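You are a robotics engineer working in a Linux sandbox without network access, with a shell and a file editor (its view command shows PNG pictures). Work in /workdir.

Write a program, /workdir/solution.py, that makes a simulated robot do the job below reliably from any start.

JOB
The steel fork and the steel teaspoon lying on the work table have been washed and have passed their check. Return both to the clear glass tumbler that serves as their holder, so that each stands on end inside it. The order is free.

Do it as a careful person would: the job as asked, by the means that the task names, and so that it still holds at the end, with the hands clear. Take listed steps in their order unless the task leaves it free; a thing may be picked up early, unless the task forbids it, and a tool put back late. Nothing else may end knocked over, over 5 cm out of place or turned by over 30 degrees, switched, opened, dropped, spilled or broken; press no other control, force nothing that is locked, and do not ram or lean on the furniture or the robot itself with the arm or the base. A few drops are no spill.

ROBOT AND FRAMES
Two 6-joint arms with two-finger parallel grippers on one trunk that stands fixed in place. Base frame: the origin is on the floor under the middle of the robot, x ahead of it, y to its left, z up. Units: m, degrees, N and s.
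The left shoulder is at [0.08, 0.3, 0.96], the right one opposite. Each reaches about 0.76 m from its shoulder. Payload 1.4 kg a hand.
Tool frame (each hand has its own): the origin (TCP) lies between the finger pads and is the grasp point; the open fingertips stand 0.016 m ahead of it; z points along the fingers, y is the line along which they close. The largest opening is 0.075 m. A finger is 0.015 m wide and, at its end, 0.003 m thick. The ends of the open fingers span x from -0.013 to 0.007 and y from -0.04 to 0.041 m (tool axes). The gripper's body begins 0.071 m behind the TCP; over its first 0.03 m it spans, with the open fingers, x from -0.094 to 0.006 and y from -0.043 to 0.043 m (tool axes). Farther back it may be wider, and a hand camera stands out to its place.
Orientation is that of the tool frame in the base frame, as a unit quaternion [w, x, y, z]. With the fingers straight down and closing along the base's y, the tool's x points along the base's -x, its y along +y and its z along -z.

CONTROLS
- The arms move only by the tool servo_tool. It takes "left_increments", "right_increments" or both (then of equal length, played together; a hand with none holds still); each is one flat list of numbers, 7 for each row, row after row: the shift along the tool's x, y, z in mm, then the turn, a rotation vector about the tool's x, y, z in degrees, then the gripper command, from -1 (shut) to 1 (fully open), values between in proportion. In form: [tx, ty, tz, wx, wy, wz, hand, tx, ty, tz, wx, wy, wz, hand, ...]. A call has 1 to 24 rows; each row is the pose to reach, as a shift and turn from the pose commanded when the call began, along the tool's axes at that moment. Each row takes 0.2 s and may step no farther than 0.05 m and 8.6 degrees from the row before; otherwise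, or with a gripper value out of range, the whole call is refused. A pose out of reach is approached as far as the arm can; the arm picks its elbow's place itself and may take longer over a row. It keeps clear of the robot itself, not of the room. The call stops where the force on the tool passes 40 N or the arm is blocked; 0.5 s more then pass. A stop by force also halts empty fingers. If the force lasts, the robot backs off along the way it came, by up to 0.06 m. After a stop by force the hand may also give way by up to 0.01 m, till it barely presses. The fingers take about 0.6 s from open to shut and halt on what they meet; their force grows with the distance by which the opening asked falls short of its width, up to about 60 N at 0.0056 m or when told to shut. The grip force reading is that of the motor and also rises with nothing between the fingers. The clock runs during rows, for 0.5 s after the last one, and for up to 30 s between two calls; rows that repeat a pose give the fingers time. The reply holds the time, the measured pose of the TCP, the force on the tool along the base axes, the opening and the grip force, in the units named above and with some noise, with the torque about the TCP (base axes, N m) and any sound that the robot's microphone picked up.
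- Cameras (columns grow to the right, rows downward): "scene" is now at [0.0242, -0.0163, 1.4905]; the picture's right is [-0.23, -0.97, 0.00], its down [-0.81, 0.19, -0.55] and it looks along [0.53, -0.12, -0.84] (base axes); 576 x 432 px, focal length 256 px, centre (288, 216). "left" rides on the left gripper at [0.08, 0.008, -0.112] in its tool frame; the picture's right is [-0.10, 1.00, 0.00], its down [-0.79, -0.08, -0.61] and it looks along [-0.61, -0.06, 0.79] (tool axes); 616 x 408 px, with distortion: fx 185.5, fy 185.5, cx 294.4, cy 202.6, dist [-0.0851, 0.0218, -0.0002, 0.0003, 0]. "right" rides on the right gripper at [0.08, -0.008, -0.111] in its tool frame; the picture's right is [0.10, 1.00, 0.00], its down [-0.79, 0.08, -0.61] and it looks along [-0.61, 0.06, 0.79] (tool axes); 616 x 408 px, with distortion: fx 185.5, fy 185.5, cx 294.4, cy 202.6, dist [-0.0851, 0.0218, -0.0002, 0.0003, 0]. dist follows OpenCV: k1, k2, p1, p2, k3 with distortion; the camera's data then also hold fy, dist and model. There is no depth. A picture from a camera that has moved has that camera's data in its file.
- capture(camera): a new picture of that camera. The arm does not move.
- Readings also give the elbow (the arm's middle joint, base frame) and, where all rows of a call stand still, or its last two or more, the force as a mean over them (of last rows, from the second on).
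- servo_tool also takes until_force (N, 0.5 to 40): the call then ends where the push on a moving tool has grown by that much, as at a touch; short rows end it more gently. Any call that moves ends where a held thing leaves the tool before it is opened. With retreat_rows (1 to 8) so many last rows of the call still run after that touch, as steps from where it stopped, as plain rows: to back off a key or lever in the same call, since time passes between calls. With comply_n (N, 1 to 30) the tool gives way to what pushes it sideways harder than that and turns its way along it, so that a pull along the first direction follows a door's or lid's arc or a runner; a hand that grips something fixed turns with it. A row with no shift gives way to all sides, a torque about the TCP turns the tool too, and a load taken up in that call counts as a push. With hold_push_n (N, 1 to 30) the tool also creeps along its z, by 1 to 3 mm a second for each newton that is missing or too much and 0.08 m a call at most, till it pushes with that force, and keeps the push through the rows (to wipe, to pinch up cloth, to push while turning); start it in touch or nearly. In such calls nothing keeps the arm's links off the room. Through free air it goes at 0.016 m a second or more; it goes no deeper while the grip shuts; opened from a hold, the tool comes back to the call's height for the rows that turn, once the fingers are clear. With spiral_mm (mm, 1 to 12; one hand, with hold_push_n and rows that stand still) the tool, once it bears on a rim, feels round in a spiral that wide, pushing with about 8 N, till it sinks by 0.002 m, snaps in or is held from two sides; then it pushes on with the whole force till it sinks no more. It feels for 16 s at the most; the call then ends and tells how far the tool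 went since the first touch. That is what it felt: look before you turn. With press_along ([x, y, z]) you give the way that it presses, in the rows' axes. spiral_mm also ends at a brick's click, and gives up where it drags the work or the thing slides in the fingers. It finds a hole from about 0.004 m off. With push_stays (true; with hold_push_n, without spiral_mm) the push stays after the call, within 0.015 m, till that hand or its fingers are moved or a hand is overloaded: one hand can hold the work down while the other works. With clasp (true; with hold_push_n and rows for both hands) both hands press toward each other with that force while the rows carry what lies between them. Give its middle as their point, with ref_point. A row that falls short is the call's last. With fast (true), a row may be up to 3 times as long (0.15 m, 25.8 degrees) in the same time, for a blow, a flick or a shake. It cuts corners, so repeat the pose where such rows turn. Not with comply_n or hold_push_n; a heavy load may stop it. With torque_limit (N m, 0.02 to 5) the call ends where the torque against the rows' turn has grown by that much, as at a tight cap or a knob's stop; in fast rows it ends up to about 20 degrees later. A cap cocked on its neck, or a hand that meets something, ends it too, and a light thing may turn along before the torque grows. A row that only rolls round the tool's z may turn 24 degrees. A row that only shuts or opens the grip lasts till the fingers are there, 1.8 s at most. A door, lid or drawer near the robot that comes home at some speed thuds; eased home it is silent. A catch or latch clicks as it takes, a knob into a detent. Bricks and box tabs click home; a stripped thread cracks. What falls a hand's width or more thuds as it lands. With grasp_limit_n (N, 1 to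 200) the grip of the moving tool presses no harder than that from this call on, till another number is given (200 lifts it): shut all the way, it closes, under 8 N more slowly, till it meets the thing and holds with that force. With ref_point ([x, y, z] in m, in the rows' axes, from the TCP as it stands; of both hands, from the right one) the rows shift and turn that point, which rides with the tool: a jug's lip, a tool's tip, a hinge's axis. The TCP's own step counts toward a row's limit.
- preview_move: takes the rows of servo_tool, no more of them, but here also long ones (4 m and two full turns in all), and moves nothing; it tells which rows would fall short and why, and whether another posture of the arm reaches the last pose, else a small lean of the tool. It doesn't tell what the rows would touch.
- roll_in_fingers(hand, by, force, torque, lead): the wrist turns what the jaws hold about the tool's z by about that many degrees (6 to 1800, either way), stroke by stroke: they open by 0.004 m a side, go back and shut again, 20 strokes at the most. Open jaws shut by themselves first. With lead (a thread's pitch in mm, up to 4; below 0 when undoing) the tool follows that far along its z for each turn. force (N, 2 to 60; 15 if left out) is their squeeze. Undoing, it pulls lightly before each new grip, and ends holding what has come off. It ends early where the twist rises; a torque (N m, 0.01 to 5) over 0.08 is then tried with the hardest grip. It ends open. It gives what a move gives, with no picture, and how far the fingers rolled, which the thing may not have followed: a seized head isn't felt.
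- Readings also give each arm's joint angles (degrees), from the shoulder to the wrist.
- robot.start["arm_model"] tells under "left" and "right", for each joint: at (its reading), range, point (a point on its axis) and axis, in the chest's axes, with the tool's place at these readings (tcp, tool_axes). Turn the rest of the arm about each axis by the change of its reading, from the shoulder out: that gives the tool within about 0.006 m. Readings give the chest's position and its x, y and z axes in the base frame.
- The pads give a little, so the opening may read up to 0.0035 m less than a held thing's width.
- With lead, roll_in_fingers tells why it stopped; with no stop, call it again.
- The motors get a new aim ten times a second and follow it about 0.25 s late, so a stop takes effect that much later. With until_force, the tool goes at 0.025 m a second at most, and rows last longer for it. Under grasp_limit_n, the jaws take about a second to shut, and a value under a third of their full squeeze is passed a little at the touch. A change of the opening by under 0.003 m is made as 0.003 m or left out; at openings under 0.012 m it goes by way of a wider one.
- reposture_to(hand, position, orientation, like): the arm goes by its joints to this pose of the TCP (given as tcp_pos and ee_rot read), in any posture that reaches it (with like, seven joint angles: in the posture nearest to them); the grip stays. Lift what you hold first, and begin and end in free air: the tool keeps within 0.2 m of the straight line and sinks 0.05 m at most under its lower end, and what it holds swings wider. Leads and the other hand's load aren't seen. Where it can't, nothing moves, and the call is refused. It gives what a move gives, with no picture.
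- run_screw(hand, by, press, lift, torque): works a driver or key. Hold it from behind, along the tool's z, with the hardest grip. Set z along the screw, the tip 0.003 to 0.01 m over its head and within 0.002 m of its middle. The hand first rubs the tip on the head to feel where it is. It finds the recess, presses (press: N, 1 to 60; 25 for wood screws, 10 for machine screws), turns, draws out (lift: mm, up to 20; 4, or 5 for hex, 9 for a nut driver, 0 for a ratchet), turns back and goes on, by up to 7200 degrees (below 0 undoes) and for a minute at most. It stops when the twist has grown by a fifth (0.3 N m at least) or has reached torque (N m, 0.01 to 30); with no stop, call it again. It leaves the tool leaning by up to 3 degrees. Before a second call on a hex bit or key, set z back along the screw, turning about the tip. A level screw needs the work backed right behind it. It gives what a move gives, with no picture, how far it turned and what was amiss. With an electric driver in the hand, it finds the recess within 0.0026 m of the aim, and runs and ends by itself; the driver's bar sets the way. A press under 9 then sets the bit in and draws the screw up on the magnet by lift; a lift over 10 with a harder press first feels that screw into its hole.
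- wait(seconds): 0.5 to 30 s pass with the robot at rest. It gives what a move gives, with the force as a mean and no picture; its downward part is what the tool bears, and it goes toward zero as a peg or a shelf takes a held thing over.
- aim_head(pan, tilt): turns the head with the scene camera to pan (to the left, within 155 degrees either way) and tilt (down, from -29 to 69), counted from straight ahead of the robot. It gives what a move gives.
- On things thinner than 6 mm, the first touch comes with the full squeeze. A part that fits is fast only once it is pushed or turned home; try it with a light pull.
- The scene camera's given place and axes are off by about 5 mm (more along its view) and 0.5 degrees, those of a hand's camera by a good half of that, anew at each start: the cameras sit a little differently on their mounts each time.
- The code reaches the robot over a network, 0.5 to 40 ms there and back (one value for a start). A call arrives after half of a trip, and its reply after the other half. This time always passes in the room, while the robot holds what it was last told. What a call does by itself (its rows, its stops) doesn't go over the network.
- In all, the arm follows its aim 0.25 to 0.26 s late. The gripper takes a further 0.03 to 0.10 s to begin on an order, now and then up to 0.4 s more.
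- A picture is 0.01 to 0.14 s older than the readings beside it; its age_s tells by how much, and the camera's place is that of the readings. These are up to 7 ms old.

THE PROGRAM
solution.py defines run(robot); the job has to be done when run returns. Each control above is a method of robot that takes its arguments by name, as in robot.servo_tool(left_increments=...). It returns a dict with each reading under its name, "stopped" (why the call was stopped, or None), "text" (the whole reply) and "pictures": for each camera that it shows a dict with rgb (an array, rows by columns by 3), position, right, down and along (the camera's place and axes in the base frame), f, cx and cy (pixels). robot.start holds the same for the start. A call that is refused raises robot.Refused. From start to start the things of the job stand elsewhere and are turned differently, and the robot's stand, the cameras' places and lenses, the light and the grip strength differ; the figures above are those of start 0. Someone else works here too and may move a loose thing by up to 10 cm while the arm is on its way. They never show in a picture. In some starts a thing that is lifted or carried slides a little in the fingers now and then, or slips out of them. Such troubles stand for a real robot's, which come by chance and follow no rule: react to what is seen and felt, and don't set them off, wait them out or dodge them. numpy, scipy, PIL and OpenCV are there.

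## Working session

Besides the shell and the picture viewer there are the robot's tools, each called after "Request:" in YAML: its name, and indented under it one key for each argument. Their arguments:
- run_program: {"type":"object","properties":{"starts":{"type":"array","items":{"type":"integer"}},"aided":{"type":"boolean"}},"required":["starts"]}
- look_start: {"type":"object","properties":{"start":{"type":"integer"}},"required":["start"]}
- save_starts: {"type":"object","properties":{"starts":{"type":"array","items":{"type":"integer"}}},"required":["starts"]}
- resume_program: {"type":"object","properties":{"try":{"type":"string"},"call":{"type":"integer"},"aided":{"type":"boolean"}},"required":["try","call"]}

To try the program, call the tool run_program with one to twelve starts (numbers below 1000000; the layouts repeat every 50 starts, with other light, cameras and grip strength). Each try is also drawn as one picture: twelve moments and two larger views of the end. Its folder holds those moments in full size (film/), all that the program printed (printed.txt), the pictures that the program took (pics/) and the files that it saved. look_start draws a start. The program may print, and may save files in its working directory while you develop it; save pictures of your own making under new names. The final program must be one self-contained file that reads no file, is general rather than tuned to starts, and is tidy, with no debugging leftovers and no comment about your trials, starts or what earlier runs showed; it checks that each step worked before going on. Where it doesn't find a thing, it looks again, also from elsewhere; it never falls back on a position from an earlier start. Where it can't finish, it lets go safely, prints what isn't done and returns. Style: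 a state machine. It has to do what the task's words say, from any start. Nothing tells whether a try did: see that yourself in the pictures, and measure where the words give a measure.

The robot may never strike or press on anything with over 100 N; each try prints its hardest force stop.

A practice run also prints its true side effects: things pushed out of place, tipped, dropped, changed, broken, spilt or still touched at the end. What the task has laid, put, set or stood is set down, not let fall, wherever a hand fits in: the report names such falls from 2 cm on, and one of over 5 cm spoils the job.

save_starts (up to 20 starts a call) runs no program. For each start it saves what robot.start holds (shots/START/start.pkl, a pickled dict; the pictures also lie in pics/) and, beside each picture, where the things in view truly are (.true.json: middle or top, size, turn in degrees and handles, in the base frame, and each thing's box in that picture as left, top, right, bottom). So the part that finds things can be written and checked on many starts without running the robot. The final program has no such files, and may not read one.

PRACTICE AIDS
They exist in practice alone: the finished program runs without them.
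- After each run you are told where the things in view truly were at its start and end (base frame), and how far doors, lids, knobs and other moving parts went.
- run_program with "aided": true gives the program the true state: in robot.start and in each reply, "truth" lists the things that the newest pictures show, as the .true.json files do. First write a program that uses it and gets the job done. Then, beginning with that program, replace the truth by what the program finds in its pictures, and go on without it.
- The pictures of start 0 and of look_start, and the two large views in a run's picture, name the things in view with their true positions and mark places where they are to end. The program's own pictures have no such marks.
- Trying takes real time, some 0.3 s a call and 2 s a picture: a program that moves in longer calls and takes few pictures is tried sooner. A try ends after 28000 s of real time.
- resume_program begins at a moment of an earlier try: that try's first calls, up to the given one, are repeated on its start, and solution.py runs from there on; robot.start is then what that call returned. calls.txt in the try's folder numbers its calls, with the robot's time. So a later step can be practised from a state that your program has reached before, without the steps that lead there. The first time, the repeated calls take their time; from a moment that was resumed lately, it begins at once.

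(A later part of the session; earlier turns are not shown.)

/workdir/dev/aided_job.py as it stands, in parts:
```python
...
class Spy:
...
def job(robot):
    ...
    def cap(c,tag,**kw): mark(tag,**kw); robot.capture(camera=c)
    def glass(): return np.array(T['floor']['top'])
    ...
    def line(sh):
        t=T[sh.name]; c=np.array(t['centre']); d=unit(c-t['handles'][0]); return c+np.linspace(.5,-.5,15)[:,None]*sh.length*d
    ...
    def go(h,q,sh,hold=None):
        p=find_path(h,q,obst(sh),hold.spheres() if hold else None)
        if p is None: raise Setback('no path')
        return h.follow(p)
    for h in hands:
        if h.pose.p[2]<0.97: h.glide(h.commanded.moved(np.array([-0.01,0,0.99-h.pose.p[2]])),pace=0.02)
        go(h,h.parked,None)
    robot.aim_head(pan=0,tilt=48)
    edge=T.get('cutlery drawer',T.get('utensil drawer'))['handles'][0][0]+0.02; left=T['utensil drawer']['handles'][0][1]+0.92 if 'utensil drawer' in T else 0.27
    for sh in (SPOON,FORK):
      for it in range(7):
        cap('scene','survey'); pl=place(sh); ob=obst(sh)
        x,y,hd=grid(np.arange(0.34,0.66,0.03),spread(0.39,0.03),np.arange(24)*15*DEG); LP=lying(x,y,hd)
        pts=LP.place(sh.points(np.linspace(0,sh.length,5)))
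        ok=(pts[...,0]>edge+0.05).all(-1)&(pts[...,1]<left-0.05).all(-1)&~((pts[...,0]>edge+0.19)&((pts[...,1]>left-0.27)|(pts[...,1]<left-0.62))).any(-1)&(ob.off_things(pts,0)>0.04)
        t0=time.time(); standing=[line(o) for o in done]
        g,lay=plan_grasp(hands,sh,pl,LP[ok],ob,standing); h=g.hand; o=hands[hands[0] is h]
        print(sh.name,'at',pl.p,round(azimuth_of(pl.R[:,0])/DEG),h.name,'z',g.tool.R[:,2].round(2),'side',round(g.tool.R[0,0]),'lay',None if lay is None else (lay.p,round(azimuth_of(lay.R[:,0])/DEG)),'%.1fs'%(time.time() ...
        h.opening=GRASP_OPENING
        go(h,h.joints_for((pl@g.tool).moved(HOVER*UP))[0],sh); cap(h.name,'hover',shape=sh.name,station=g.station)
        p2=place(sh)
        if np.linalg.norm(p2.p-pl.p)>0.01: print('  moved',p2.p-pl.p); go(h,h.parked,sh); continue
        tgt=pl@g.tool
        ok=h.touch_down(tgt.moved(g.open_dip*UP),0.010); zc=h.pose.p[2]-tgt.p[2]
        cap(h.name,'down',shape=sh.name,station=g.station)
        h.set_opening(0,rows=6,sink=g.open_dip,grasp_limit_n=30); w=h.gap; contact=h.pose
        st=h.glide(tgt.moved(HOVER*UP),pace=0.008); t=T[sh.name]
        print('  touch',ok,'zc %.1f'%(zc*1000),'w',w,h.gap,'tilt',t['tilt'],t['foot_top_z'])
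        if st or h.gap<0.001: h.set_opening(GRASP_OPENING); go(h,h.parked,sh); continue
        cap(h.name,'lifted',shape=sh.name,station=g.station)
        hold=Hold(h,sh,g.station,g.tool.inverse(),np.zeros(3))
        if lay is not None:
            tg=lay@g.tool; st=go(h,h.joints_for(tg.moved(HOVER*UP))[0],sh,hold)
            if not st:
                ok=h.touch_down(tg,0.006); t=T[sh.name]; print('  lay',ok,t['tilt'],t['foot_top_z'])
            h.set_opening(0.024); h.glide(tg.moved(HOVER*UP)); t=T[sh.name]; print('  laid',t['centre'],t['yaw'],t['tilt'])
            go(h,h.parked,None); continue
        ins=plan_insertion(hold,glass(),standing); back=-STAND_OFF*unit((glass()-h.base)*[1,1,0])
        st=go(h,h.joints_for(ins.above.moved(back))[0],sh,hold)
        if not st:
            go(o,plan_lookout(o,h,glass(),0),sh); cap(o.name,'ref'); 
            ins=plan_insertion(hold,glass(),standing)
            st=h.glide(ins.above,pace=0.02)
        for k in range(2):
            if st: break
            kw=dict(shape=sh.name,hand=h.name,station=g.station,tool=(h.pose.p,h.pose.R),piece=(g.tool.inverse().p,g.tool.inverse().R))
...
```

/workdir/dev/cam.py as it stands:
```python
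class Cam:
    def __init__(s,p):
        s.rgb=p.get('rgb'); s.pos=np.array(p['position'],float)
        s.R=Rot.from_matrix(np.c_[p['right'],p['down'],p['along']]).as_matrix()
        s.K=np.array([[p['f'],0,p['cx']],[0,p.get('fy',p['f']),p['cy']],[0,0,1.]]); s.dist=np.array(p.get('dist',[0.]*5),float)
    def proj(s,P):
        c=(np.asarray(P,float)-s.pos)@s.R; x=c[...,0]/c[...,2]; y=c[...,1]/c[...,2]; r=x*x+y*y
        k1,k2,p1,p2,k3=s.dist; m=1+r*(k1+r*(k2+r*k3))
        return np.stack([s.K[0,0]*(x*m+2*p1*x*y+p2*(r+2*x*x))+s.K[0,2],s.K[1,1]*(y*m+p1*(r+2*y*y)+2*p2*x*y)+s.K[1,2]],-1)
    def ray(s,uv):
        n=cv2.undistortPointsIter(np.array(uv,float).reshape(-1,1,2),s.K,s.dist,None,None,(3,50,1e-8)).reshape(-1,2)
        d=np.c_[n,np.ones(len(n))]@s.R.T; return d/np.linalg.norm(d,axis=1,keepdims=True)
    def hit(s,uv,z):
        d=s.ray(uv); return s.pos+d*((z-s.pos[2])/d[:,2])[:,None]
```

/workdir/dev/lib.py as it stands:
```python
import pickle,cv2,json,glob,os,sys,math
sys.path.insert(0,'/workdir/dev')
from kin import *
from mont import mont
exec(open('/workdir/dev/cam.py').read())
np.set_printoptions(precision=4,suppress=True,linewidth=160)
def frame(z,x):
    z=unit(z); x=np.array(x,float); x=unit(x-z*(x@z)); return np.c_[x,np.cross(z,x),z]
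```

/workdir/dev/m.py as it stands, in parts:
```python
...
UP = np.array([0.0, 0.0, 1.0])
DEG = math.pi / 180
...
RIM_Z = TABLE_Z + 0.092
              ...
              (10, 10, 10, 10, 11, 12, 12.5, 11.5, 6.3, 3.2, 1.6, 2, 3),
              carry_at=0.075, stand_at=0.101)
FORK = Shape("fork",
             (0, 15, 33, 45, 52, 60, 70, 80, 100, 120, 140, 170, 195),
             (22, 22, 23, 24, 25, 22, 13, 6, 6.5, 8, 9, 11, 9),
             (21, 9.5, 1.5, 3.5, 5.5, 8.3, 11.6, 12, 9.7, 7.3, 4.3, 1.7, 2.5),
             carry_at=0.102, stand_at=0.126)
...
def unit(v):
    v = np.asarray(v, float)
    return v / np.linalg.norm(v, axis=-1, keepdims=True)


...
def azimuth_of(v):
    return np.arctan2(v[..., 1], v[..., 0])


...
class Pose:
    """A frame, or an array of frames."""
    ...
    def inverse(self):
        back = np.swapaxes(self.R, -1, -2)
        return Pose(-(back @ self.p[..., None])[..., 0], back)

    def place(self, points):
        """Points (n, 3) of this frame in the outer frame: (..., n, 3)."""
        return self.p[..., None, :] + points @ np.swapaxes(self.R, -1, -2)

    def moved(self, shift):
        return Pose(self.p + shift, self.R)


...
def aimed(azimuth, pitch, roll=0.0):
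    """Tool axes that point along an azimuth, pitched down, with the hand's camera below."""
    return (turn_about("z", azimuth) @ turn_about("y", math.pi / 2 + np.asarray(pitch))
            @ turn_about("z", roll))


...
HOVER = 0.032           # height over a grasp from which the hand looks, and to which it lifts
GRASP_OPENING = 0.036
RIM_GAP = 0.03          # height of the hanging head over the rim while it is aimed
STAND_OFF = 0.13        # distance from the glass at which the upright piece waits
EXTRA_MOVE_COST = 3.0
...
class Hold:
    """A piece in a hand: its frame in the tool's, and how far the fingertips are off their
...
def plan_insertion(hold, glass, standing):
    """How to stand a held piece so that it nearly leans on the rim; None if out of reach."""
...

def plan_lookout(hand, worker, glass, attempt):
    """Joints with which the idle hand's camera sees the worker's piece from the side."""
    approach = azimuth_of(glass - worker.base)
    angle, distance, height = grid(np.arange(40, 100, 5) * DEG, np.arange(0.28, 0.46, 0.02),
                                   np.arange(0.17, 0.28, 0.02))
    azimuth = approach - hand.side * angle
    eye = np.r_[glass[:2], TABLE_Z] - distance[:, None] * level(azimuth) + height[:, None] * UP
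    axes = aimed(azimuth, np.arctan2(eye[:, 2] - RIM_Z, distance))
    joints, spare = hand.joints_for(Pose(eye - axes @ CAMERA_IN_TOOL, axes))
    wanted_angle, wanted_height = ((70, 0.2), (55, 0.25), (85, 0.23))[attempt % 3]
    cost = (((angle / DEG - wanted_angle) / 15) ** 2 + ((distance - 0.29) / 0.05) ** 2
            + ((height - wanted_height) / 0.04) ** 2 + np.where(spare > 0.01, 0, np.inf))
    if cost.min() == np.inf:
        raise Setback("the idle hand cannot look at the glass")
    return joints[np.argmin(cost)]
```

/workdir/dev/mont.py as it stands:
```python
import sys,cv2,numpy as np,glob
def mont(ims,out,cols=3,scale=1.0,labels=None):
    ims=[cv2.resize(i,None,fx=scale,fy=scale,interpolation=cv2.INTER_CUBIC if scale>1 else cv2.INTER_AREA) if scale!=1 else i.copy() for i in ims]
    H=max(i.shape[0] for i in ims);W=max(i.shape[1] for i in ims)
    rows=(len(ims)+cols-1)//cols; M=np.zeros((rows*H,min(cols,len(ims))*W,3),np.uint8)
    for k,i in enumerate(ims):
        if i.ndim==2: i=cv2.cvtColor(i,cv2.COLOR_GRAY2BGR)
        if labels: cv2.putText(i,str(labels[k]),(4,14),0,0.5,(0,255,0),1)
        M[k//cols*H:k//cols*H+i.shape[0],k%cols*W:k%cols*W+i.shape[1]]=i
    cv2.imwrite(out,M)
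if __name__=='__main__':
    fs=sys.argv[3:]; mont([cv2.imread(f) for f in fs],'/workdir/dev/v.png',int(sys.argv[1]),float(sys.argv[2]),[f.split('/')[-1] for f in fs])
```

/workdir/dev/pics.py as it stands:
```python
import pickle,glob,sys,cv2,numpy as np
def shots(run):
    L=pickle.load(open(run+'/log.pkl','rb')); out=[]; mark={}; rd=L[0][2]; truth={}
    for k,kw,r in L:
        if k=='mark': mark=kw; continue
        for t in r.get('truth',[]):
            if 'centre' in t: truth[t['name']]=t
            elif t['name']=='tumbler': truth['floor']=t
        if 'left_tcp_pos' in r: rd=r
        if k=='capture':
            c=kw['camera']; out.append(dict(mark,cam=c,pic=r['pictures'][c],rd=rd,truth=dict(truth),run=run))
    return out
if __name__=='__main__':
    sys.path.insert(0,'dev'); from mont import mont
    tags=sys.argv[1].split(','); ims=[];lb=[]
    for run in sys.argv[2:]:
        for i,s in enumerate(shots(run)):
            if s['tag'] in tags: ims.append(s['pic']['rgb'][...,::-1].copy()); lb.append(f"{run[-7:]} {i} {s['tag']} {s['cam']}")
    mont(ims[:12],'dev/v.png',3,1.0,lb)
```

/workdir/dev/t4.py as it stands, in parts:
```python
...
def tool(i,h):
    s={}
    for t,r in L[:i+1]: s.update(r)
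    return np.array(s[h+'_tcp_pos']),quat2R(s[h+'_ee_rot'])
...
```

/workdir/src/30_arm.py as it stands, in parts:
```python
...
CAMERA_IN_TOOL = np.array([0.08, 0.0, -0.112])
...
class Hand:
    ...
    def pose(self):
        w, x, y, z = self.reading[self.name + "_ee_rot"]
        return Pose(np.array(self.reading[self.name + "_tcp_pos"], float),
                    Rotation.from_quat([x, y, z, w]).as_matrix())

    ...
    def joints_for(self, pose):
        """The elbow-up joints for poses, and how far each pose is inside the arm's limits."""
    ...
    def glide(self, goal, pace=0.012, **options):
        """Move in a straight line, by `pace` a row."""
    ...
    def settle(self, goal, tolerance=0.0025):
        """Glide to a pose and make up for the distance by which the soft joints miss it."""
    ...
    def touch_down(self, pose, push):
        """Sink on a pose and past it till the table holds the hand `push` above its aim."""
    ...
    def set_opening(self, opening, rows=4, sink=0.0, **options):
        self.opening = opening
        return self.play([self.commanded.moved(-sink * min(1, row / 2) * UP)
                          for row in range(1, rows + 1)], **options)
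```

View /workdir/dev/v1.png

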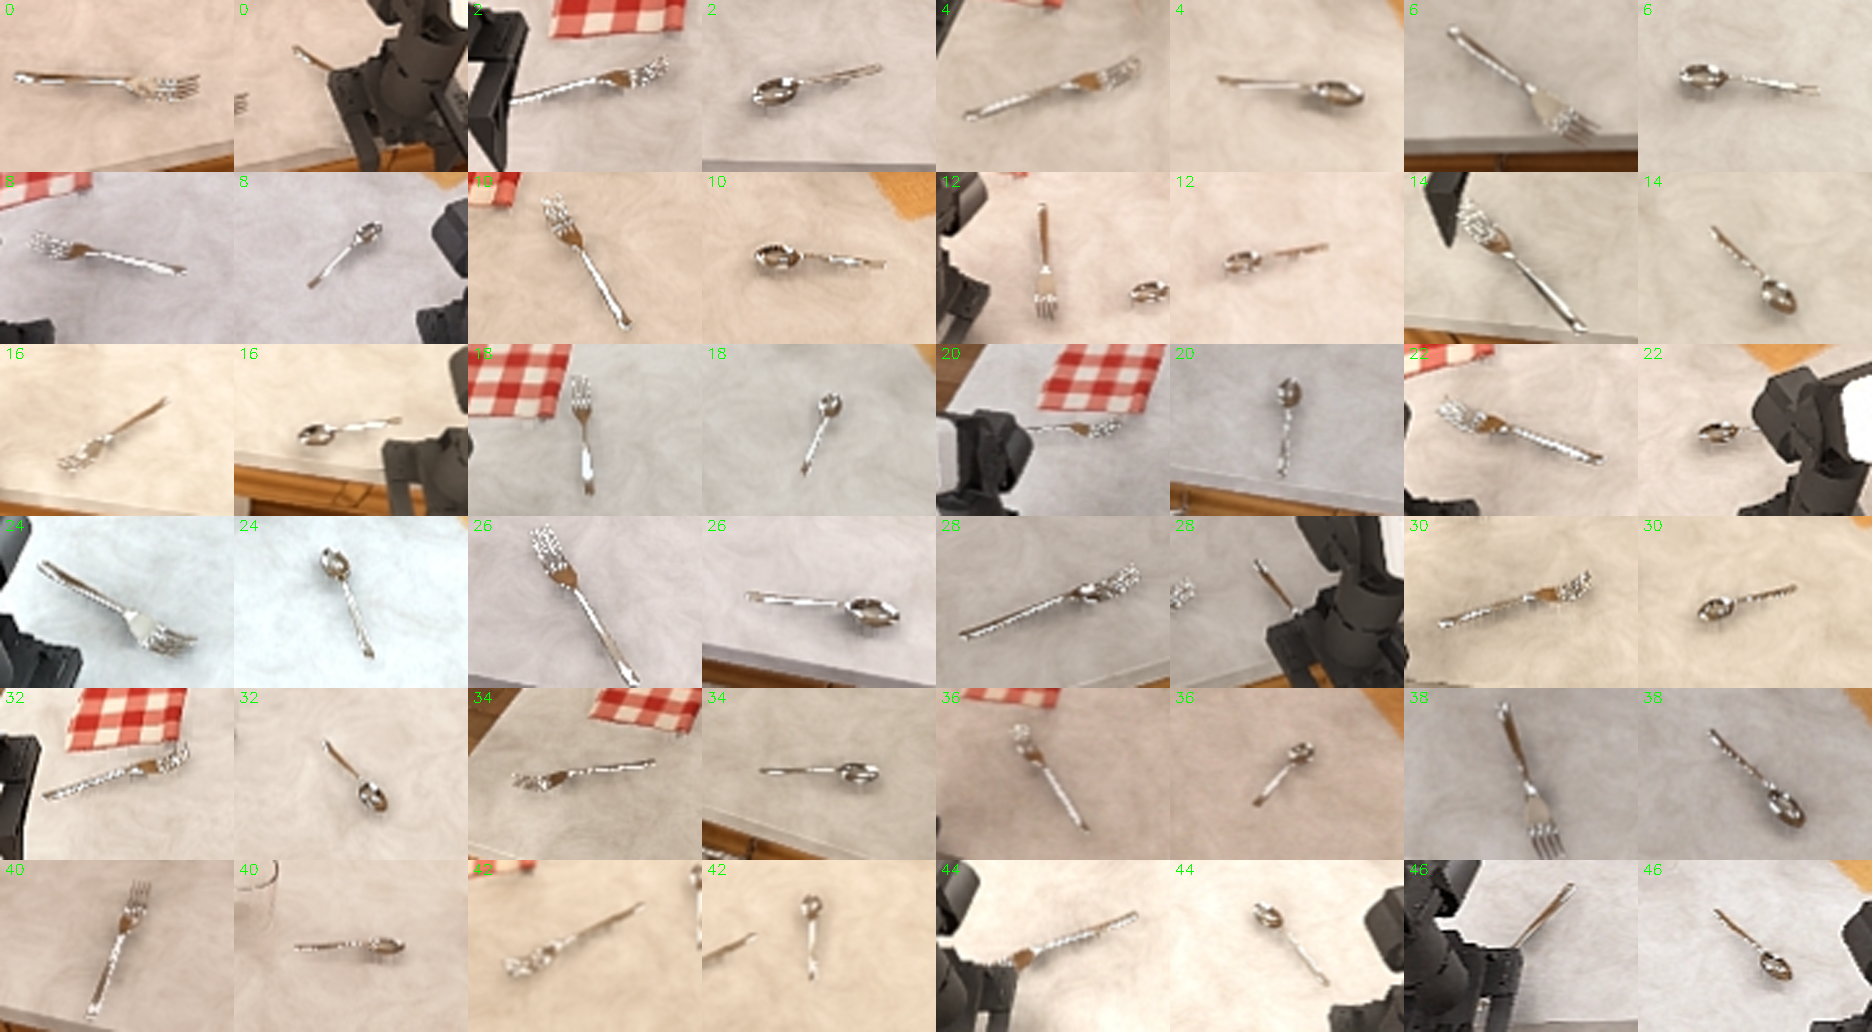

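View /workdir/dev/v.png

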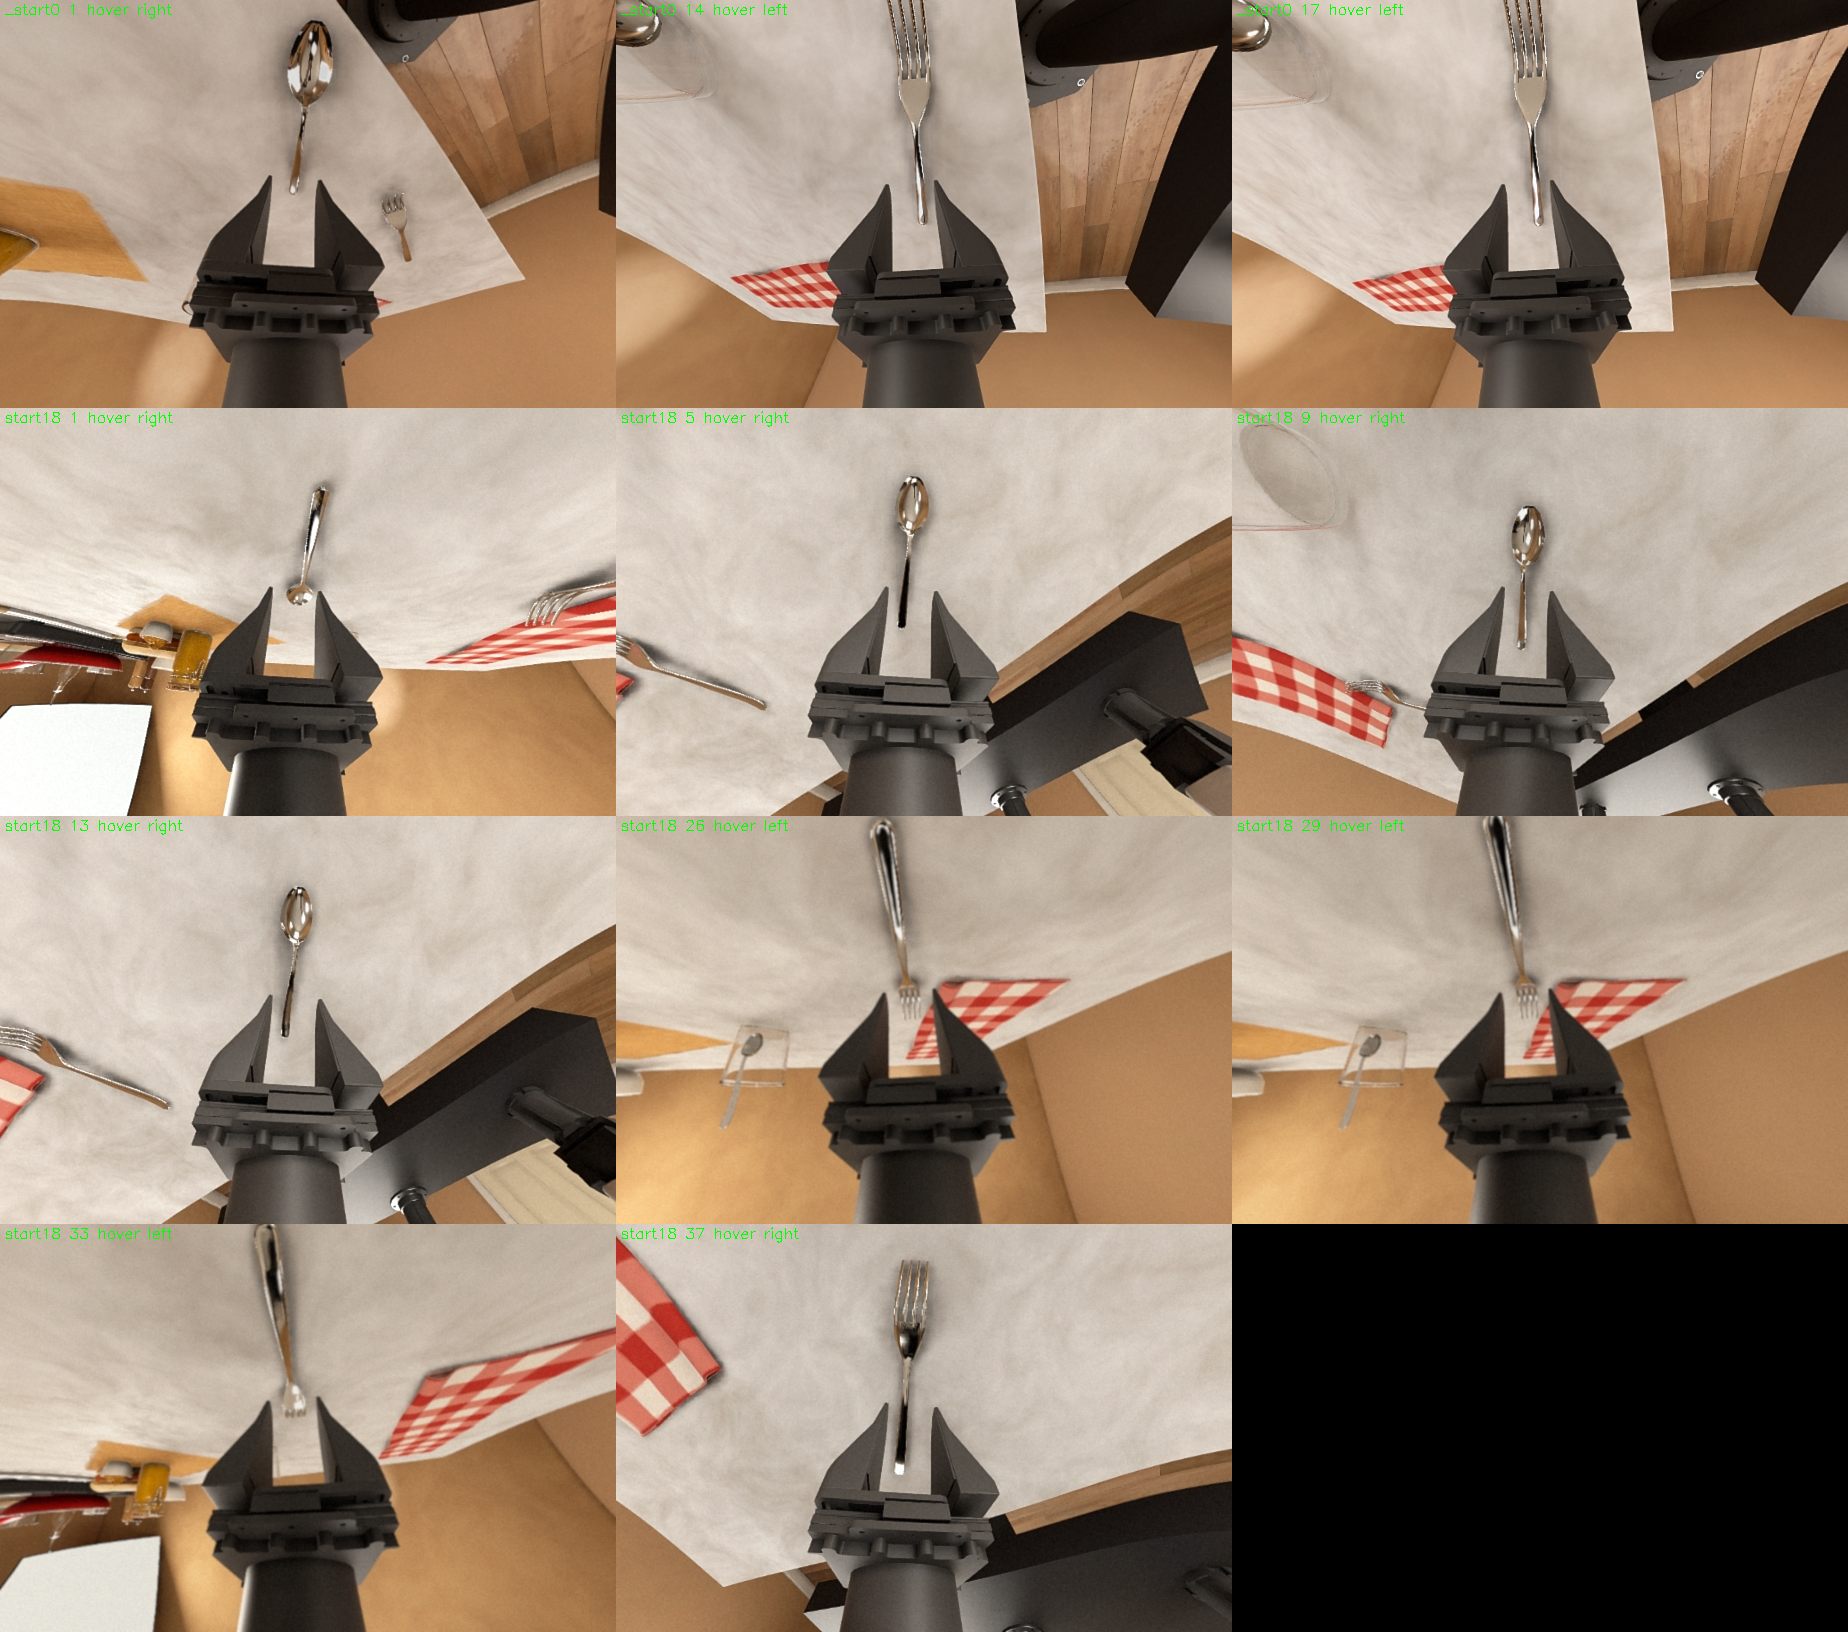

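```bash
cd /workdir && python3 - <<'E'
s=open('src/10_head.py').read()
s=s.replace("carry_at=0.075, stand_at=0.101","carry_at=0.078, stand_at=0.094")
open('src/10_head.py','w').write(s)
s=open('src/40_plan.py').read()
s=s.replace("GRASP_OPENING = 0.036","GRASP_OPENING = 0.03")
s=s[:s.index("def plan_lookout")]+'''def plan_lookout(hold, glass, insertion, side):
    """A pose short of the glass from which the hand's camera sees the rim beside the piece."""
    azimuth = azimuth_of(insertion.above.R[:, 2])
    pitch = np.clip(-math.asin(insertion.above.R[2, 2]), 16 * DEG, 28 * DEG)
    axes = aimed(azimuth, pitch)
    eye = (np.r_[glass[:2], RIM_Z] - SIGHT_DISTANCE * axes[:, 2] + 0.055 * side * axes[:, 1])
    return Pose(eye - axes @ CAMERA_IN_TOOL, axes)
'''
s=s.replace("STAND_OFF = 0.13        # distance from the glass at which the upright piece waits","SIGHT_DISTANCE = 0.235   # of the hand's camera from the rim when it takes its bearings")
open('src/40_plan.py','w').write(s)
s=open('dev/aided_job.py').read()
s=s.replace("for it in range(7):","for it in range(14):")
a=s.index("        ok=h.touch_down(tgt"); b=s.index("        st=h.glide(tgt.moved(HOVER")
s=s[:a]+'''        h.settle(tgt.moved(HOVER*UP))
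        ok=h.touch_down(tgt.moved(g.open_dip*UP),0.004); zc=h.pose.p[2]-tgt.p[2]
        h.glide(h.commanded.moved((h.pose.p[2]-h.commanded.p[2]-0.0025)*UP))
        h.set_opening(0,rows=5,sink=g.open_dip,grasp_limit_n=30); w=h.gap
'''+s[b:]
s=s.replace("if st or h.gap<0.001: h.set_opening(GRASP_OPENING); go(h,h.parked,sh); continue",'''if st or h.gap<0.0005 or (lay is None and h.gap<0.0035):
            if not st and h.gap>0.0003: h.glide(tgt.moved(0.004*UP))
            h.set_opening(GRASP_OPENING); h.glide(tgt.moved(HOVER*UP)); go(h,h.parked,sh); continue''')
a=s.index("        ins=plan_insertion(hold,glass(),standing); back")
s=s[:a]+'''        standing=[]
        ins=plan_insertion(hold,glass(),standing); back=-0.13*unit((glass()-h.base)*[1,1,0]); g0=glass()
        look=plan_lookout(hold,glass(),ins,h.side*(1 if sh is FORK else -1))
        st=go(h,h.joints_for(look)[0],sh,hold)
        def offs():
            nom=(h.pose@g.tool.inverse()).place(np.array([[0,0,0.011 if sh is FORK else 0.007]]))[0]; return h.pose.R.T@(T[sh.name]['centre']-nom)
        kw=dict(shape=sh.name,hand=h.name,station=g.station,piece=(g.tool.inverse().p,g.tool.inverse().R))
        if not st:
            cap(h.name,'look',**kw); cap('scene','look',**kw); dl=offs()
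            hold=Hold(h,sh,g.station,g.tool.inverse().moved(dl),dl); ins=plan_insertion(hold,glass(),standing)
            print('  offset',(dl*1000).round(0),'cost %.2f'%ins.cost,'q',(h.joints_for(ins.inside)[0]/DEG).round(0),'glass',((glass()-g0)*1000).round(0))
            up=max(0,ins.above.p[2]-h.commanded.p[2])
            st=h.glide(Pose(h.commanded.p+up*UP,ins.above.R),pace=0.02) or h.settle(ins.above)
        if st: h.set_opening(GRASP_OPENING); go(h,h.parked,None); continue
        cap('scene','aim',**kw); print('  aim change',((offs()-dl)*1000).round(0),'glass',((glass()-g0)*1000).round(0))
        if np.linalg.norm(glass()-g0)>0.01: ins=plan_insertion(hold,glass(),standing); h.settle(ins.above); g0=glass()
        st=h.glide(ins.inside.moved(0.02*UP),pace=0.01); st=st or h.settle(ins.inside); t=T[sh.name]
        print('  inside',st,'miss',((h.pose.p-ins.inside.p)*1000).round(0),'change',((offs()-dl)*1000).round(0),'rel',((t['centre']-glass())*1000).round(0),t['tilt'],t['foot_top_z'],'glass',((glass()-g0)*1000).round(0))
        cap(h.name,'inside',**kw)
        h.set_opening(0.024); t=T[sh.name]
        h.glide(h.commanded.moved(0.015*UP+0.12*back),pace=0.008); h.glide(h.commanded.moved(0.03*UP+0.6*back))
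        h.glide(look,pace=0.02); cap(h.name,'stood',shape=sh.name)
        done.append(sh); go(h,h.parked,None); cap('scene','stood',shape=sh.name)
        for d in done:
            t=T[d.name]; print('  final',d.name,((t['centre']-glass())*1000).round(0),t['foot_top_z'],'glass',((glass()-g0)*1000).round(0),'lean',round(np.arccos(unit(line(d)[-1]-line(d)[0])[2])/DEG))
        break
'''
open('dev/aided_job.py','w').write(s)
E
cat src/10_head.py src/30_arm.py src/40_plan.py > dev/m.py; cat dev/m.py dev/aided_job.py > solution.py; python3 -c "exec(open('solution.py').read())"
```

```text
(no output)
```

Request:
run_program:
  starts: [1,3,5,7,20,28]
  aided: true

```text
start 1: the program ran to its end; ended at 117 s after 77 calls; force stops 0; side effects: none; picture: runs/013_start1/film.png
truly, at the start (base frame, m): fork middle [0.469, 0.033, 0.911], turned 19.0 degrees; tumbler top [0.736, -0.029, 0.912], turned -67.0 degrees; teaspoon middle [0.408, -0.141, 0.907], turned -43.0 degrees; cutlery drawer middle [0.556, 0.077, 0.768], slid to 0.0 (shut 0.0, open 0.34); utensil drawer middle [0.556, -0.5, 0.768], slid to 0.0 (shut 0.0, open 0.34)
truly, at the end (base frame, m): fork middle [0.704, -0.02, 0.988], turned -16.0 degrees; tumbler top [0.736, -0.029, 0.912], turned -67.0 degrees; teaspoon middle [0.719, -0.054, 0.979], turned 50.0 degrees
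truly, parts that move: cutlery drawer slides from 0 (shut) to 340 (open) mm: 0 at the start, 0 to 0 on the way, 0 at the end; utensil drawer slides from 0 (shut) to 340 (open) mm: 0 at the start, 0 to 0 on the way, 0 at the end; wire clamp lever turns from 0 (shut) to 155 (open) degrees: -0 at the start, -0 to -0 on the way, -0 at the end; wooden jar lid turns from 0 (shut) to 125 (open) degrees: -0 at the start, -0 to -0 on the way, -0 at the end; wire clamp bow slides from 0 (shut) to 9 (open) mm: 1.5 at the start, 1.5 to 1.5 on the way, 1.5 at the end
teaspoon at [ 0.408 -0.141  0.9  ] -43 right z [ 0.33  0.   -0.95] side 1 lay None 0.3s
  moved [ 0.009 -0.059  0.   ]
teaspoon at [ 0.417 -0.2    0.9  ] -49 right z [ 0.44  0.   -0.9 ] side 1 lay None 0.4s
  touch True zc -0.5 w 0.0067 0.0067 tilt 13 [0.923, 0.944]
  offset [-1.  8. -4.] cost 0.33 q [ 21.  47.  68. -16.   1.  -0.] glass [0. 0. 0.]
  aim change [-0. -0. -1.] glass [0. 0. 0.]
  inside None miss [ 0. -1. -3.] change [-1. -0. -1.] rel [-21.  -9.  69.] 109 [0.912, 1.049] glass [0. 0. 0.]
  final teaspoon [-24. -14.  65.] [0.91, 1.044] glass [0. 0. 0.] lean 23
fork at [0.469 0.033 0.9  ] 19 left z [ 0.33  0.13 -0.94] side 1 lay None 1.8s
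  touch True zc 5.8 w 0.0076 0.0076 tilt 0 [0.924, 0.946]
  offset [7. 3. 8.] cost 0.09 q [-28.  46.  74. -33.   2.   7.] glass [0. 0. 0.]
  aim change [ 3.  0. -2.] glass [0. 0. 0.]
  inside None miss [-0.  0.  2.] change [ 3.  1. -1.] rel [-33.   6.  95.] 111 [0.912, 1.103] glass [0. 0. 0.]
  final teaspoon [-17. -25.  67.] [0.911, 1.048] glass [0. 0. 0.] lean 17
  final fork [-32.   9.  76.] [0.912, 1.065] glass [0. 0. 0.] lean 37

start 3: the program ran to its end; ended at 148 s after 106 calls; force stops 0; side effects: none; picture: runs/013_start3/film.png
truly, at the start (base frame, m): fork middle [0.376, 0.123, 0.911], turned -70.0 degrees; tumbler top [0.675, -0.137, 0.912], turned -29.0 degrees; teaspoon middle [0.544, -0.052, 0.907], turned 111.0 degrees; utensil drawer middle [0.506, -0.55, 0.768], slid to 0.0 (shut 0.0, open 0.34); cutlery drawer middle [0.506, 0.027, 0.768], slid to 0.0 (shut 0.0, open 0.34)
truly, at the end (base frame, m): fork middle [0.644, -0.119, 0.991], turned -36.0 degrees; tumbler top [0.675, -0.137, 0.912], turned -29.0 degrees; teaspoon middle [0.699, -0.126, 0.975], turned -94.0 degrees; utensil drawer middle [0.506, -0.55, 0.768], slid to 0.0 (shut 0.0, open 0.34)
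truly, parts that move: utensil drawer slides from 0 (shut) to 340 (open) mm: 0 at the start, 0 to 0 on the way, 0 at the end; cutlery drawer slides from 0 (shut) to 340 (open) mm: 0 at the start, 0 to 0 on the way, 0 at the end; wire clamp lever turns from 0 (shut) to 155 (open) degrees: -0 at the start, -0 to -0 on the way, -0 at the end; wire clamp bow slides from 0 (shut) to 9 (open) mm: 1.5 at the start, 1.5 to 1.5 on the way, 1.5 at the end; wooden jar lid turns from 0 (shut) to 125 (open) degrees: -0 at the start, -0 to -0 on the way, -0 at the end
teaspoon at [ 0.544 -0.052  0.9  ] 111 right z [ 0.   -0.34 -0.94] side 1 lay (array([ 0.43, -0.09,  0.9 ]), 105) 1.3s
  touch True zc 3.4 w 0.0018 0.0021 tilt 69 [0.92, 0.959]
  lay True 68 [0.891, 0.93]
  laid [0.424, -0.093, 0.907] 120.0 0
teaspoon at [ 0.424 -0.093  0.9  ] 120 right z [ 0.05  0.   -1.  ] side 1 lay None 0.4s
  touch True zc 0.1 w 0.0066 0.0066 tilt 0 [0.931, 0.945]
  offset [-10.   3.  -9.] cost 0.33 q [ 15.  42.  74. -11.   0.  -0.] glass [0. 0. 0.]
  aim change [-1.  2.  1.] glass [0. 0. 0.]
  inside None miss [-1.  0. -1.] change [-1.  1.  0.] rel [25.  8. 71.] 79 [0.912, 1.053] glass [0. 0. 0.]
  final teaspoon [30. 10. 67.] [0.909, 1.048] glass [0. 0. 0.] lean 18
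fork at [0.376 0.123 0.9  ] -70 left z [ 0.  0. -1.] side -1 lay (array([0.37, 0.12, 0.9 ]), -90) 3.0s
  touch True zc 1.8 w 0.0073 0.0073 tilt 2 [0.927, 0.951]
  lay True 2 [0.899, 0.924]
  laid [0.374, 0.123, 0.911] -89.0 0
fork at [0.374 0.123 0.9  ] -89 left z [ 0.19  0.   -0.98] side 1 lay None 1.9s
  touch True zc 5.8 w 0.0088 0.0088 tilt 2 [0.918, 0.942]
  offset [34. 12.  9.] cost 0.06 q [-37.  45.  79. -46.   1.   0.] glass [0. 0. 0.]
  aim change [ 9.  1. -2.] glass [0. 0. 0.]
  inside None miss [-1. -0.  9.] change [ 8.  2. -2.] rel [-26.  19.  97.] 107 [0.912, 1.105] glass [0. 0. 0.]
  final teaspoon [24. 11. 63.] [0.906, 1.044] glass [0. 0. 0.] lean 31
  final fork [-31.  18.  79.] [0.912, 1.071] glass [0. 0. 0.] lean 35

start 5: the program ran to its end; ended at 212 s after 146 calls; force stops 0; side effects: none; picture: runs/013_start5/film.png
truly, at the start (base frame, m): fork middle [0.444, 0.033, 0.911], turned -49.0 degrees; tumbler top [0.589, -0.059, 0.912], turned -88.0 degrees; teaspoon middle [0.471, -0.188, 0.907], turned -170.0 degrees; utensil drawer middle [0.506, -0.55, 0.768], slid to 0.0 (shut 0.0, open 0.34); cutlery drawer middle [0.506, 0.027, 0.768], slid to 0.0 (shut 0.0, open 0.34)
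truly, at the end (base frame, m): fork middle [0.548, -0.05, 1.006], turned -7.0 degrees; teaspoon middle [0.606, -0.057, 0.97], turned -136.0 degrees; utensil drawer middle [0.506, -0.55, 0.768], slid to 0.0 (shut 0.0, open 0.34)
truly, parts that move: utensil drawer slides from 0 (shut) to 340 (open) mm: 0 at the start, 0 to 0 on the way, 0 at the end; cutlery drawer slides from 0 (shut) to 340 (open) mm: 0 at the start, 0 to 0 on the way, 0 at the end; wire clamp lever turns from 0 (shut) to 155 (open) degrees: -0 at the start, -0 to -0 on the way, -0 at the end; wire clamp bow slides from 0 (shut) to 9 (open) mm: 1.5 at the start, 1.5 to 1.5 on the way, 1.5 at the end; wooden jar lid turns from 0 (shut) to 125 (open) degrees: -0 at the start, -0 to -0 on the way, -0 at the end; wire clamp loop turns from 0 (shut) to 235 (open) degrees: -0.3 at the start, -0.3 to -0.3 on the way, -0.3 at the end
teaspoon at [ 0.471 -0.188  0.9  ] -170 right z [-0.09 -0.14 -0.99] side 1 lay None 0.4s
  touch True zc 3.4 w 0.0062 0.0062 tilt 15 [0.926, 0.949]
   !! 16 stopped in row 10 (right hand): the held thing left the tool; the commanded pose is now the measured one None []
teaspoon at [ 0.497 -0.101  0.9  ] -142 right z [-0.5   0.   -0.87] side 1 lay (array([ 0.43, -0.21,  0.9 ]), -135) 1.0s
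  touch True zc 4.3 w 0.0052 0.0052 tilt 23 [0.915, 0.942]
  lay True 86 [0.889, 0.936]
  laid [0.429, -0.203, 0.907] -157.0 5
teaspoon at [ 0.429 -0.203  0.9  ] -157 right z [-0.09  0.   -1.  ] side 1 lay None 0.3s
  touch True zc -0.1 w 0.0064 0.0064 tilt 5 [0.931, 0.948]
  offset [10. -7.  5.] cost 0.35 q [ 25.  27.  99. -27.  -1.   0.] glass [0. 0. 0.]
  aim change [ 1.  4. -0.] glass [0. 0. 0.]
  inside None miss [-1.  1.  0.] change [ 1.  4. -1.] rel [23. 16. 71.] 75 [0.914, 1.053] glass [0. 0. 0.]
  final teaspoon [10.  8. 55.] [0.906, 1.028] glass [0. 0. 0.] lean 35
fork at [0.444 0.033 0.9  ] -49 right z [-0.09  0.14 -0.99] side 1 lay None 2.0s
  moved [-0.044  0.077  0.   ]
fork at [0.4  0.11 0.9 ] -47 left z [ 0.  0. -1.] side -1 lay (array([0.4 , 0.12, 0.9 ]), -90) 3.0s
  touch True zc 1.7 w 0.0062 0.0062 tilt 0 [0.931, 0.954]
  lay True 0 [0.9, 0.922]
  laid [0.4, 0.117, 0.911] -89.0 0
fork at [0.4   0.117 0.9  ] -89 left z [ 0.19  0.   -0.98] side 1 lay None 2.1s
  touch True zc -0.5 w 0.0084 0.0084 tilt 2 [0.925, 0.949]
   !! 113 stopped in row 4 (left hand): the held thing left the tool; the commanded pose is now the measured one None []
fork at [0.402 0.124 0.9  ] -89 left z [ 0.19  0.   -0.98] side 1 lay None 1.9s
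  touch True zc -0.2 w 0.0082 0.0082 tilt 2 [0.923, 0.947]
  offset [-11.  -7.  -6.] cost 0.25 q [-38.  31. 108. -55.   4.  14.] glass [0. 0. 0.]
  aim change [-8.  1. -2.] glass [0. 0. 0.]
  inside None miss [ 0. -0.  1.] change [-8.  1. -2.] rel [-36.   0. 105.] 109 [0.921, 1.113] glass [0. 0. 0.]
  final teaspoon [17.  2. 58.] [0.903, 1.036] glass [0. 0. 0.] lean 35
  final fork [-41.   9.  94.] [0.912, 1.099] glass [0. 0. 0.] lean 22

start 7: the program ran to its end; ended at 89 s after 63 calls; force stops 0; side effects: none; picture: runs/013_start7/film.png
truly, at the start (base frame, m): fork middle [0.524, 0.22, 0.911], turned -121.0 degrees; tumbler top [0.746, 0.001, 0.912], turned -32.0 degrees; teaspoon middle [0.573, -0.238, 0.907], turned -71.0 degrees; utensil drawer middle [0.656, -0.5, 0.768], slid to 0.0 (shut 0.0, open 0.34); cutlery drawer middle [0.656, 0.077, 0.768], slid to 0.0 (shut 0.0, open 0.34)
truly, at the end (base frame, m): fork middle [0.74, -0.029, 0.996], turned 99.0 degrees; tumbler top [0.746, 0.001, 0.912], turned -31.0 degrees; teaspoon middle [0.747, -0.019, 0.969], turned 58.0 degrees
truly, parts that move: utensil drawer slides from 0 (shut) to 340 (open) mm: 0 at the start, 0 to 0 on the way, 0 at the end; cutlery drawer slides from 0 (shut) to 340 (open) mm: 0 at the start, 0 to 0 on the way, 0 at the end; wooden jar lid turns from 0 (shut) to 125 (open) degrees: -0 at the start, -0 to -0 on the way, -0 at the end; wire clamp lever turns from 0 (shut) to 155 (open) degrees: -0 at the start, -0 to -0 on the way, -0 at the end; wire clamp bow slides from 0 (shut) to 9 (open) mm: 1.5 at the start, 1.5 to 1.5 on the way, 1.5 at the end
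teaspoon at [ 0.573 -0.238  0.9  ] -71 right z [ 0.33  0.13 -0.94] side 1 lay None 0.4s
  touch True zc 7.3 w 0.0066 0.0066 tilt 5 [0.928, 0.944]
  offset [ 5. -8.  3.] cost 0.62 q [ 25.  51.  62. -18.  -1.   0.] glass [0. 0. 0.]
  aim change [ 1.  4. -1.] glass [0. 0. 0.]
  inside None miss [-0.  1.  0.] change [ 1.  3. -2.] rel [-24.  -5.  70.] 100 [0.913, 1.052] glass [0. 0. 0.]
  final teaspoon [-29.  -9.  68.] [0.911, 1.05] glass [0. 0. 0.] lean 16
fork at [0.524 0.22  0.9  ] -121 left z [-0.09  0.14 -0.99] side 1 lay None 1.7s
  touch True zc 3.1 w 0.0078 0.0078 tilt 0 [0.932, 0.954]
  offset [ 0. -0.  1.] cost 0.61 q [-28.  59.  51. -23.   4.  14.] glass [0. 0. 0.]
  aim change [-0. -2. -1.] glass [0. 0. 0.]
  inside None miss [0. 0. 1.] change [ 1. -1. -2.] rel [-16. -22.  96.] 86 [0.911, 1.106] glass [0. 0. 0.]
  final teaspoon [  1. -20.  57.] [0.907, 1.03] glass [0. 0. 0.] lean 39
  final fork [ -6. -30.  84.] [0.903, 1.089] glass [0. 0. 0.] lean 35

start 20: the program ran to its end; ended at 149 s after 109 calls; force stops 0; side effects: none; picture: runs/013_start20/film.png
truly, at the start (base frame, m): fork middle [0.611, 0.333, 0.911], turned -76.0 degrees; tumbler top [0.662, -0.044, 0.912], turned 98.0 degrees; teaspoon middle [0.466, -0.061, 0.907], turned 0.0 degrees; utensil drawer middle [0.606, -0.45, 0.768], slid to 0.0 (shut 0.0, open 0.34); cutlery drawer middle [0.606, 0.127, 0.768], slid to 0.0 (shut 0.0, open 0.34); tumbler middle [0.662, -0.044, 0.946], turned 98.0 degrees
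truly, at the end (base frame, m): fork middle [0.629, -0.02, 1.002], turned -37.0 degrees; tumbler top [0.662, -0.044, 0.912], turned 98.0 degrees; teaspoon middle [0.68, -0.044, 0.97], turned -140.0 degrees
truly, parts that move: utensil drawer slides from 0 (shut) to 340 (open) mm: 0 at the start, 0 to 0 on the way, 0 at the end; cutlery drawer slides from 0 (shut) to 340 (open) mm: 0 at the start, 0 to 0 on the way, 0 at the end; wire clamp lever turns from 0 (shut) to 155 (open) degrees: -0 at the start, -0 to -0 on the way, -0 at the end; wire clamp bow slides from 0 (shut) to 9 (open) mm: 1.5 at the start, 1.5 to 1.5 on the way, 1.5 at the end; wooden jar lid turns from 0 (shut) to 125 (open) degrees: -0 at the start, -0 to -0 on the way, -0 at the end; wire clamp loop turns from 0 (shut) to 235 (open) degrees: -0.3 at the start, -0.3 to -0.3 on the way, -0.3 at the end
teaspoon at [ 0.466 -0.061  0.9  ] 0 right z [ 0.17  0.   -0.98] side -1 lay (array([ 0.46, -0.12,  0.9 ]), 90) 1.1s
  touch True zc 2.4 w 0.0056 0.0056 tilt 17 [0.927, 0.95]
  lay True 23 [0.895, 0.92]
  laid [0.455, -0.124, 0.907] 95.0 13
teaspoon at [ 0.455 -0.124  0.9  ] 95 right z [ 0.05  0.   -1.  ] side 1 lay None 0.4s
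  touch True zc 1.4 w 0.0067 0.0067 tilt 9 [0.926, 0.946]
  offset [17. -7.  7.] cost 0.46 q [24. 44. 64. -3. -1.  0.] glass [0. 0. 0.]
  aim change [ 1.  3. -0.] glass [0. 0. 0.]
  inside None miss [-0.  0. -2.] change [ 1.  3. -1.] rel [22. 13. 68.] 75 [0.91, 1.05] glass [0. 0. 0.]
  final teaspoon [12.  4. 55.] [0.906, 1.028] glass [0. 0. 0.] lean 36
fork at [0.611 0.333 0.9  ] -76 left z [ 0.    0.34 -0.94] side 1 lay (array([0.52, 0.3 , 0.9 ]), -75) 2.6s
  touch True zc 10.6 w 0.0067 0.0067 tilt 1 [0.925, 0.948]
  lay True 1 [0.9, 0.922]
  laid [0.521, 0.303, 0.911] -78.0 0
fork at [0.521 0.303 0.9  ] -78 left z [ 0.33  0.   -0.95] side 1 lay None 2.1s
  touch True zc 1.3 w 0.0084 0.0084 tilt 0 [0.931, 0.953]
  offset [10.  5.  5.] cost 0.06 q [-30.  33.  98. -48.   1.   0.] glass [0. 0. 0.]
  aim change [ 4.  0. -0.] glass [0. 0. 0.]
  inside None miss [0. 0. 2.] change [ 3.  0. -1.] rel [-31.  18.  94.] 114 [0.912, 1.1] glass [0. 0. 0.]
  final teaspoon [18.  0. 58.] [0.904, 1.037] glass [0. 0. 0.] lean 35
  final fork [-33.  24.  90.] [0.912, 1.093] glass [0. 0. 0.] lean 21

start 28: the program ran to its end; ended at 96 s after 74 calls; force stops 0; side effects: none; picture: runs/013_start28/film.png
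truly, at the start (base frame, m): fork middle [0.489, -0.1, 0.911], turned -86.0 degrees; tumbler top [0.818, -0.214, 0.912], turned 22.0 degrees; teaspoon middle [0.449, -0.286, 0.907], turned -177.0 degrees; cutlery drawer middle [0.606, -0.073, 0.768], slid to 0.0 (shut 0.0, open 0.34)
truly, at the end (base frame, m): fork middle [0.828, -0.184, 0.992], turned -115.0 degrees; tumbler top [0.817, -0.214, 0.912], turned 22.0 degrees; teaspoon middle [0.842, -0.206, 0.974], turned 146.0 degrees
truly, parts that move: cutlery drawer slides from 0 (shut) to 340 (open) mm: 0 at the start, 0 to 0 on the way, 0 at the end; utensil drawer slides from 0 (shut) to 340 (open) mm: 0 at the start, 0 to 0 on the way, 0 at the end; wire clamp lever turns from 0 (shut) to 155 (open) degrees: -0 at the start, -0 to -0 on the way, -0 at the end; wire clamp bow slides from 0 (shut) to 9 (open) mm: 1.5 at the start, 1.5 to 1.5 on the way, 1.5 at the end; wooden jar lid turns from 0 (shut) to 125 (open) degrees: -0 at the start, -0 to -0 on the way, -0 at the end; wire clamp loop turns from 0 (shut) to 235 (open) degrees: -0.3 at the start, -0.3 to -0.3 on the way, -0.3 at the end
teaspoon at [ 0.449 -0.286  0.9  ] -177 right z [-0.09  0.   -1.  ] side 1 lay None 0.3s
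  touch True zc -0.9 w 0.0063 0.0063 tilt 14 [0.928, 0.949]
  offset [-6. -2. -9.] cost 4.61 q [ 4. 73. 26. -5.  2. 14.] glass [0. 0. 0.]
  aim change [-4.  4. -2.] glass [0. 0. 0.]
  inside None miss [ 1. -1. -1.] change [ 0.  3. -4.] rel [-7. -6. 78.] 86 [0.918, 1.061] glass [-1.  0.  0.]
  final teaspoon [ 10. -10.  56.] [0.904, 1.033] glass [-1.  0.  0.] lean 35
fork at [ 0.489 -0.1    0.9  ] -86 right z [-0.09  0.14 -0.99] side 1 lay None 1.9s
  touch True zc 1.9 w 0.0081 0.0081 tilt 0 [0.932, 0.954]
  offset [-2. -0. -7.] cost 0.65 q [ 11.  64.  49. -32.  -4. -15.] glass [0. 0. 0.]
  aim change [-4. -6.  1.] glass [0. 0. 0.]
  inside None miss [ 0.  0. -4.] change [-3. -6.  0.] rel [-17.  18.  97.] 92 [0.912, 1.107] glass [0. 0. 0.]
  final teaspoon [25.  8. 62.] [0.905, 1.044] glass [0. 0. 0.] lean 26
  final fork [11. 30. 80.] [0.902, 1.081] glass [0. 0. 0.] lean 39
```

```bash
cd /workdir && cat > dev/t10.py <<'E'
import sys; sys.path.insert(0,'dev')
from lib import *
from pics import shots
ims=[];lb=[]
for run in sys.argv[1:]:
    for i,s in enumerate(shots(run)):
        if s['cam']!='scene' and s['tag'] in('look','inside','stood'):
            ims.append(s['pic']['rgb'][:220,140:460,::-1].copy()); lb.append(f"{run[14:]} {i} {s['tag']}")
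mont(ims[:36],'dev/v.png',6,1.0,lb)
E
python3 dev/t10.py runs/013_start*
```

```text
(no output)
```

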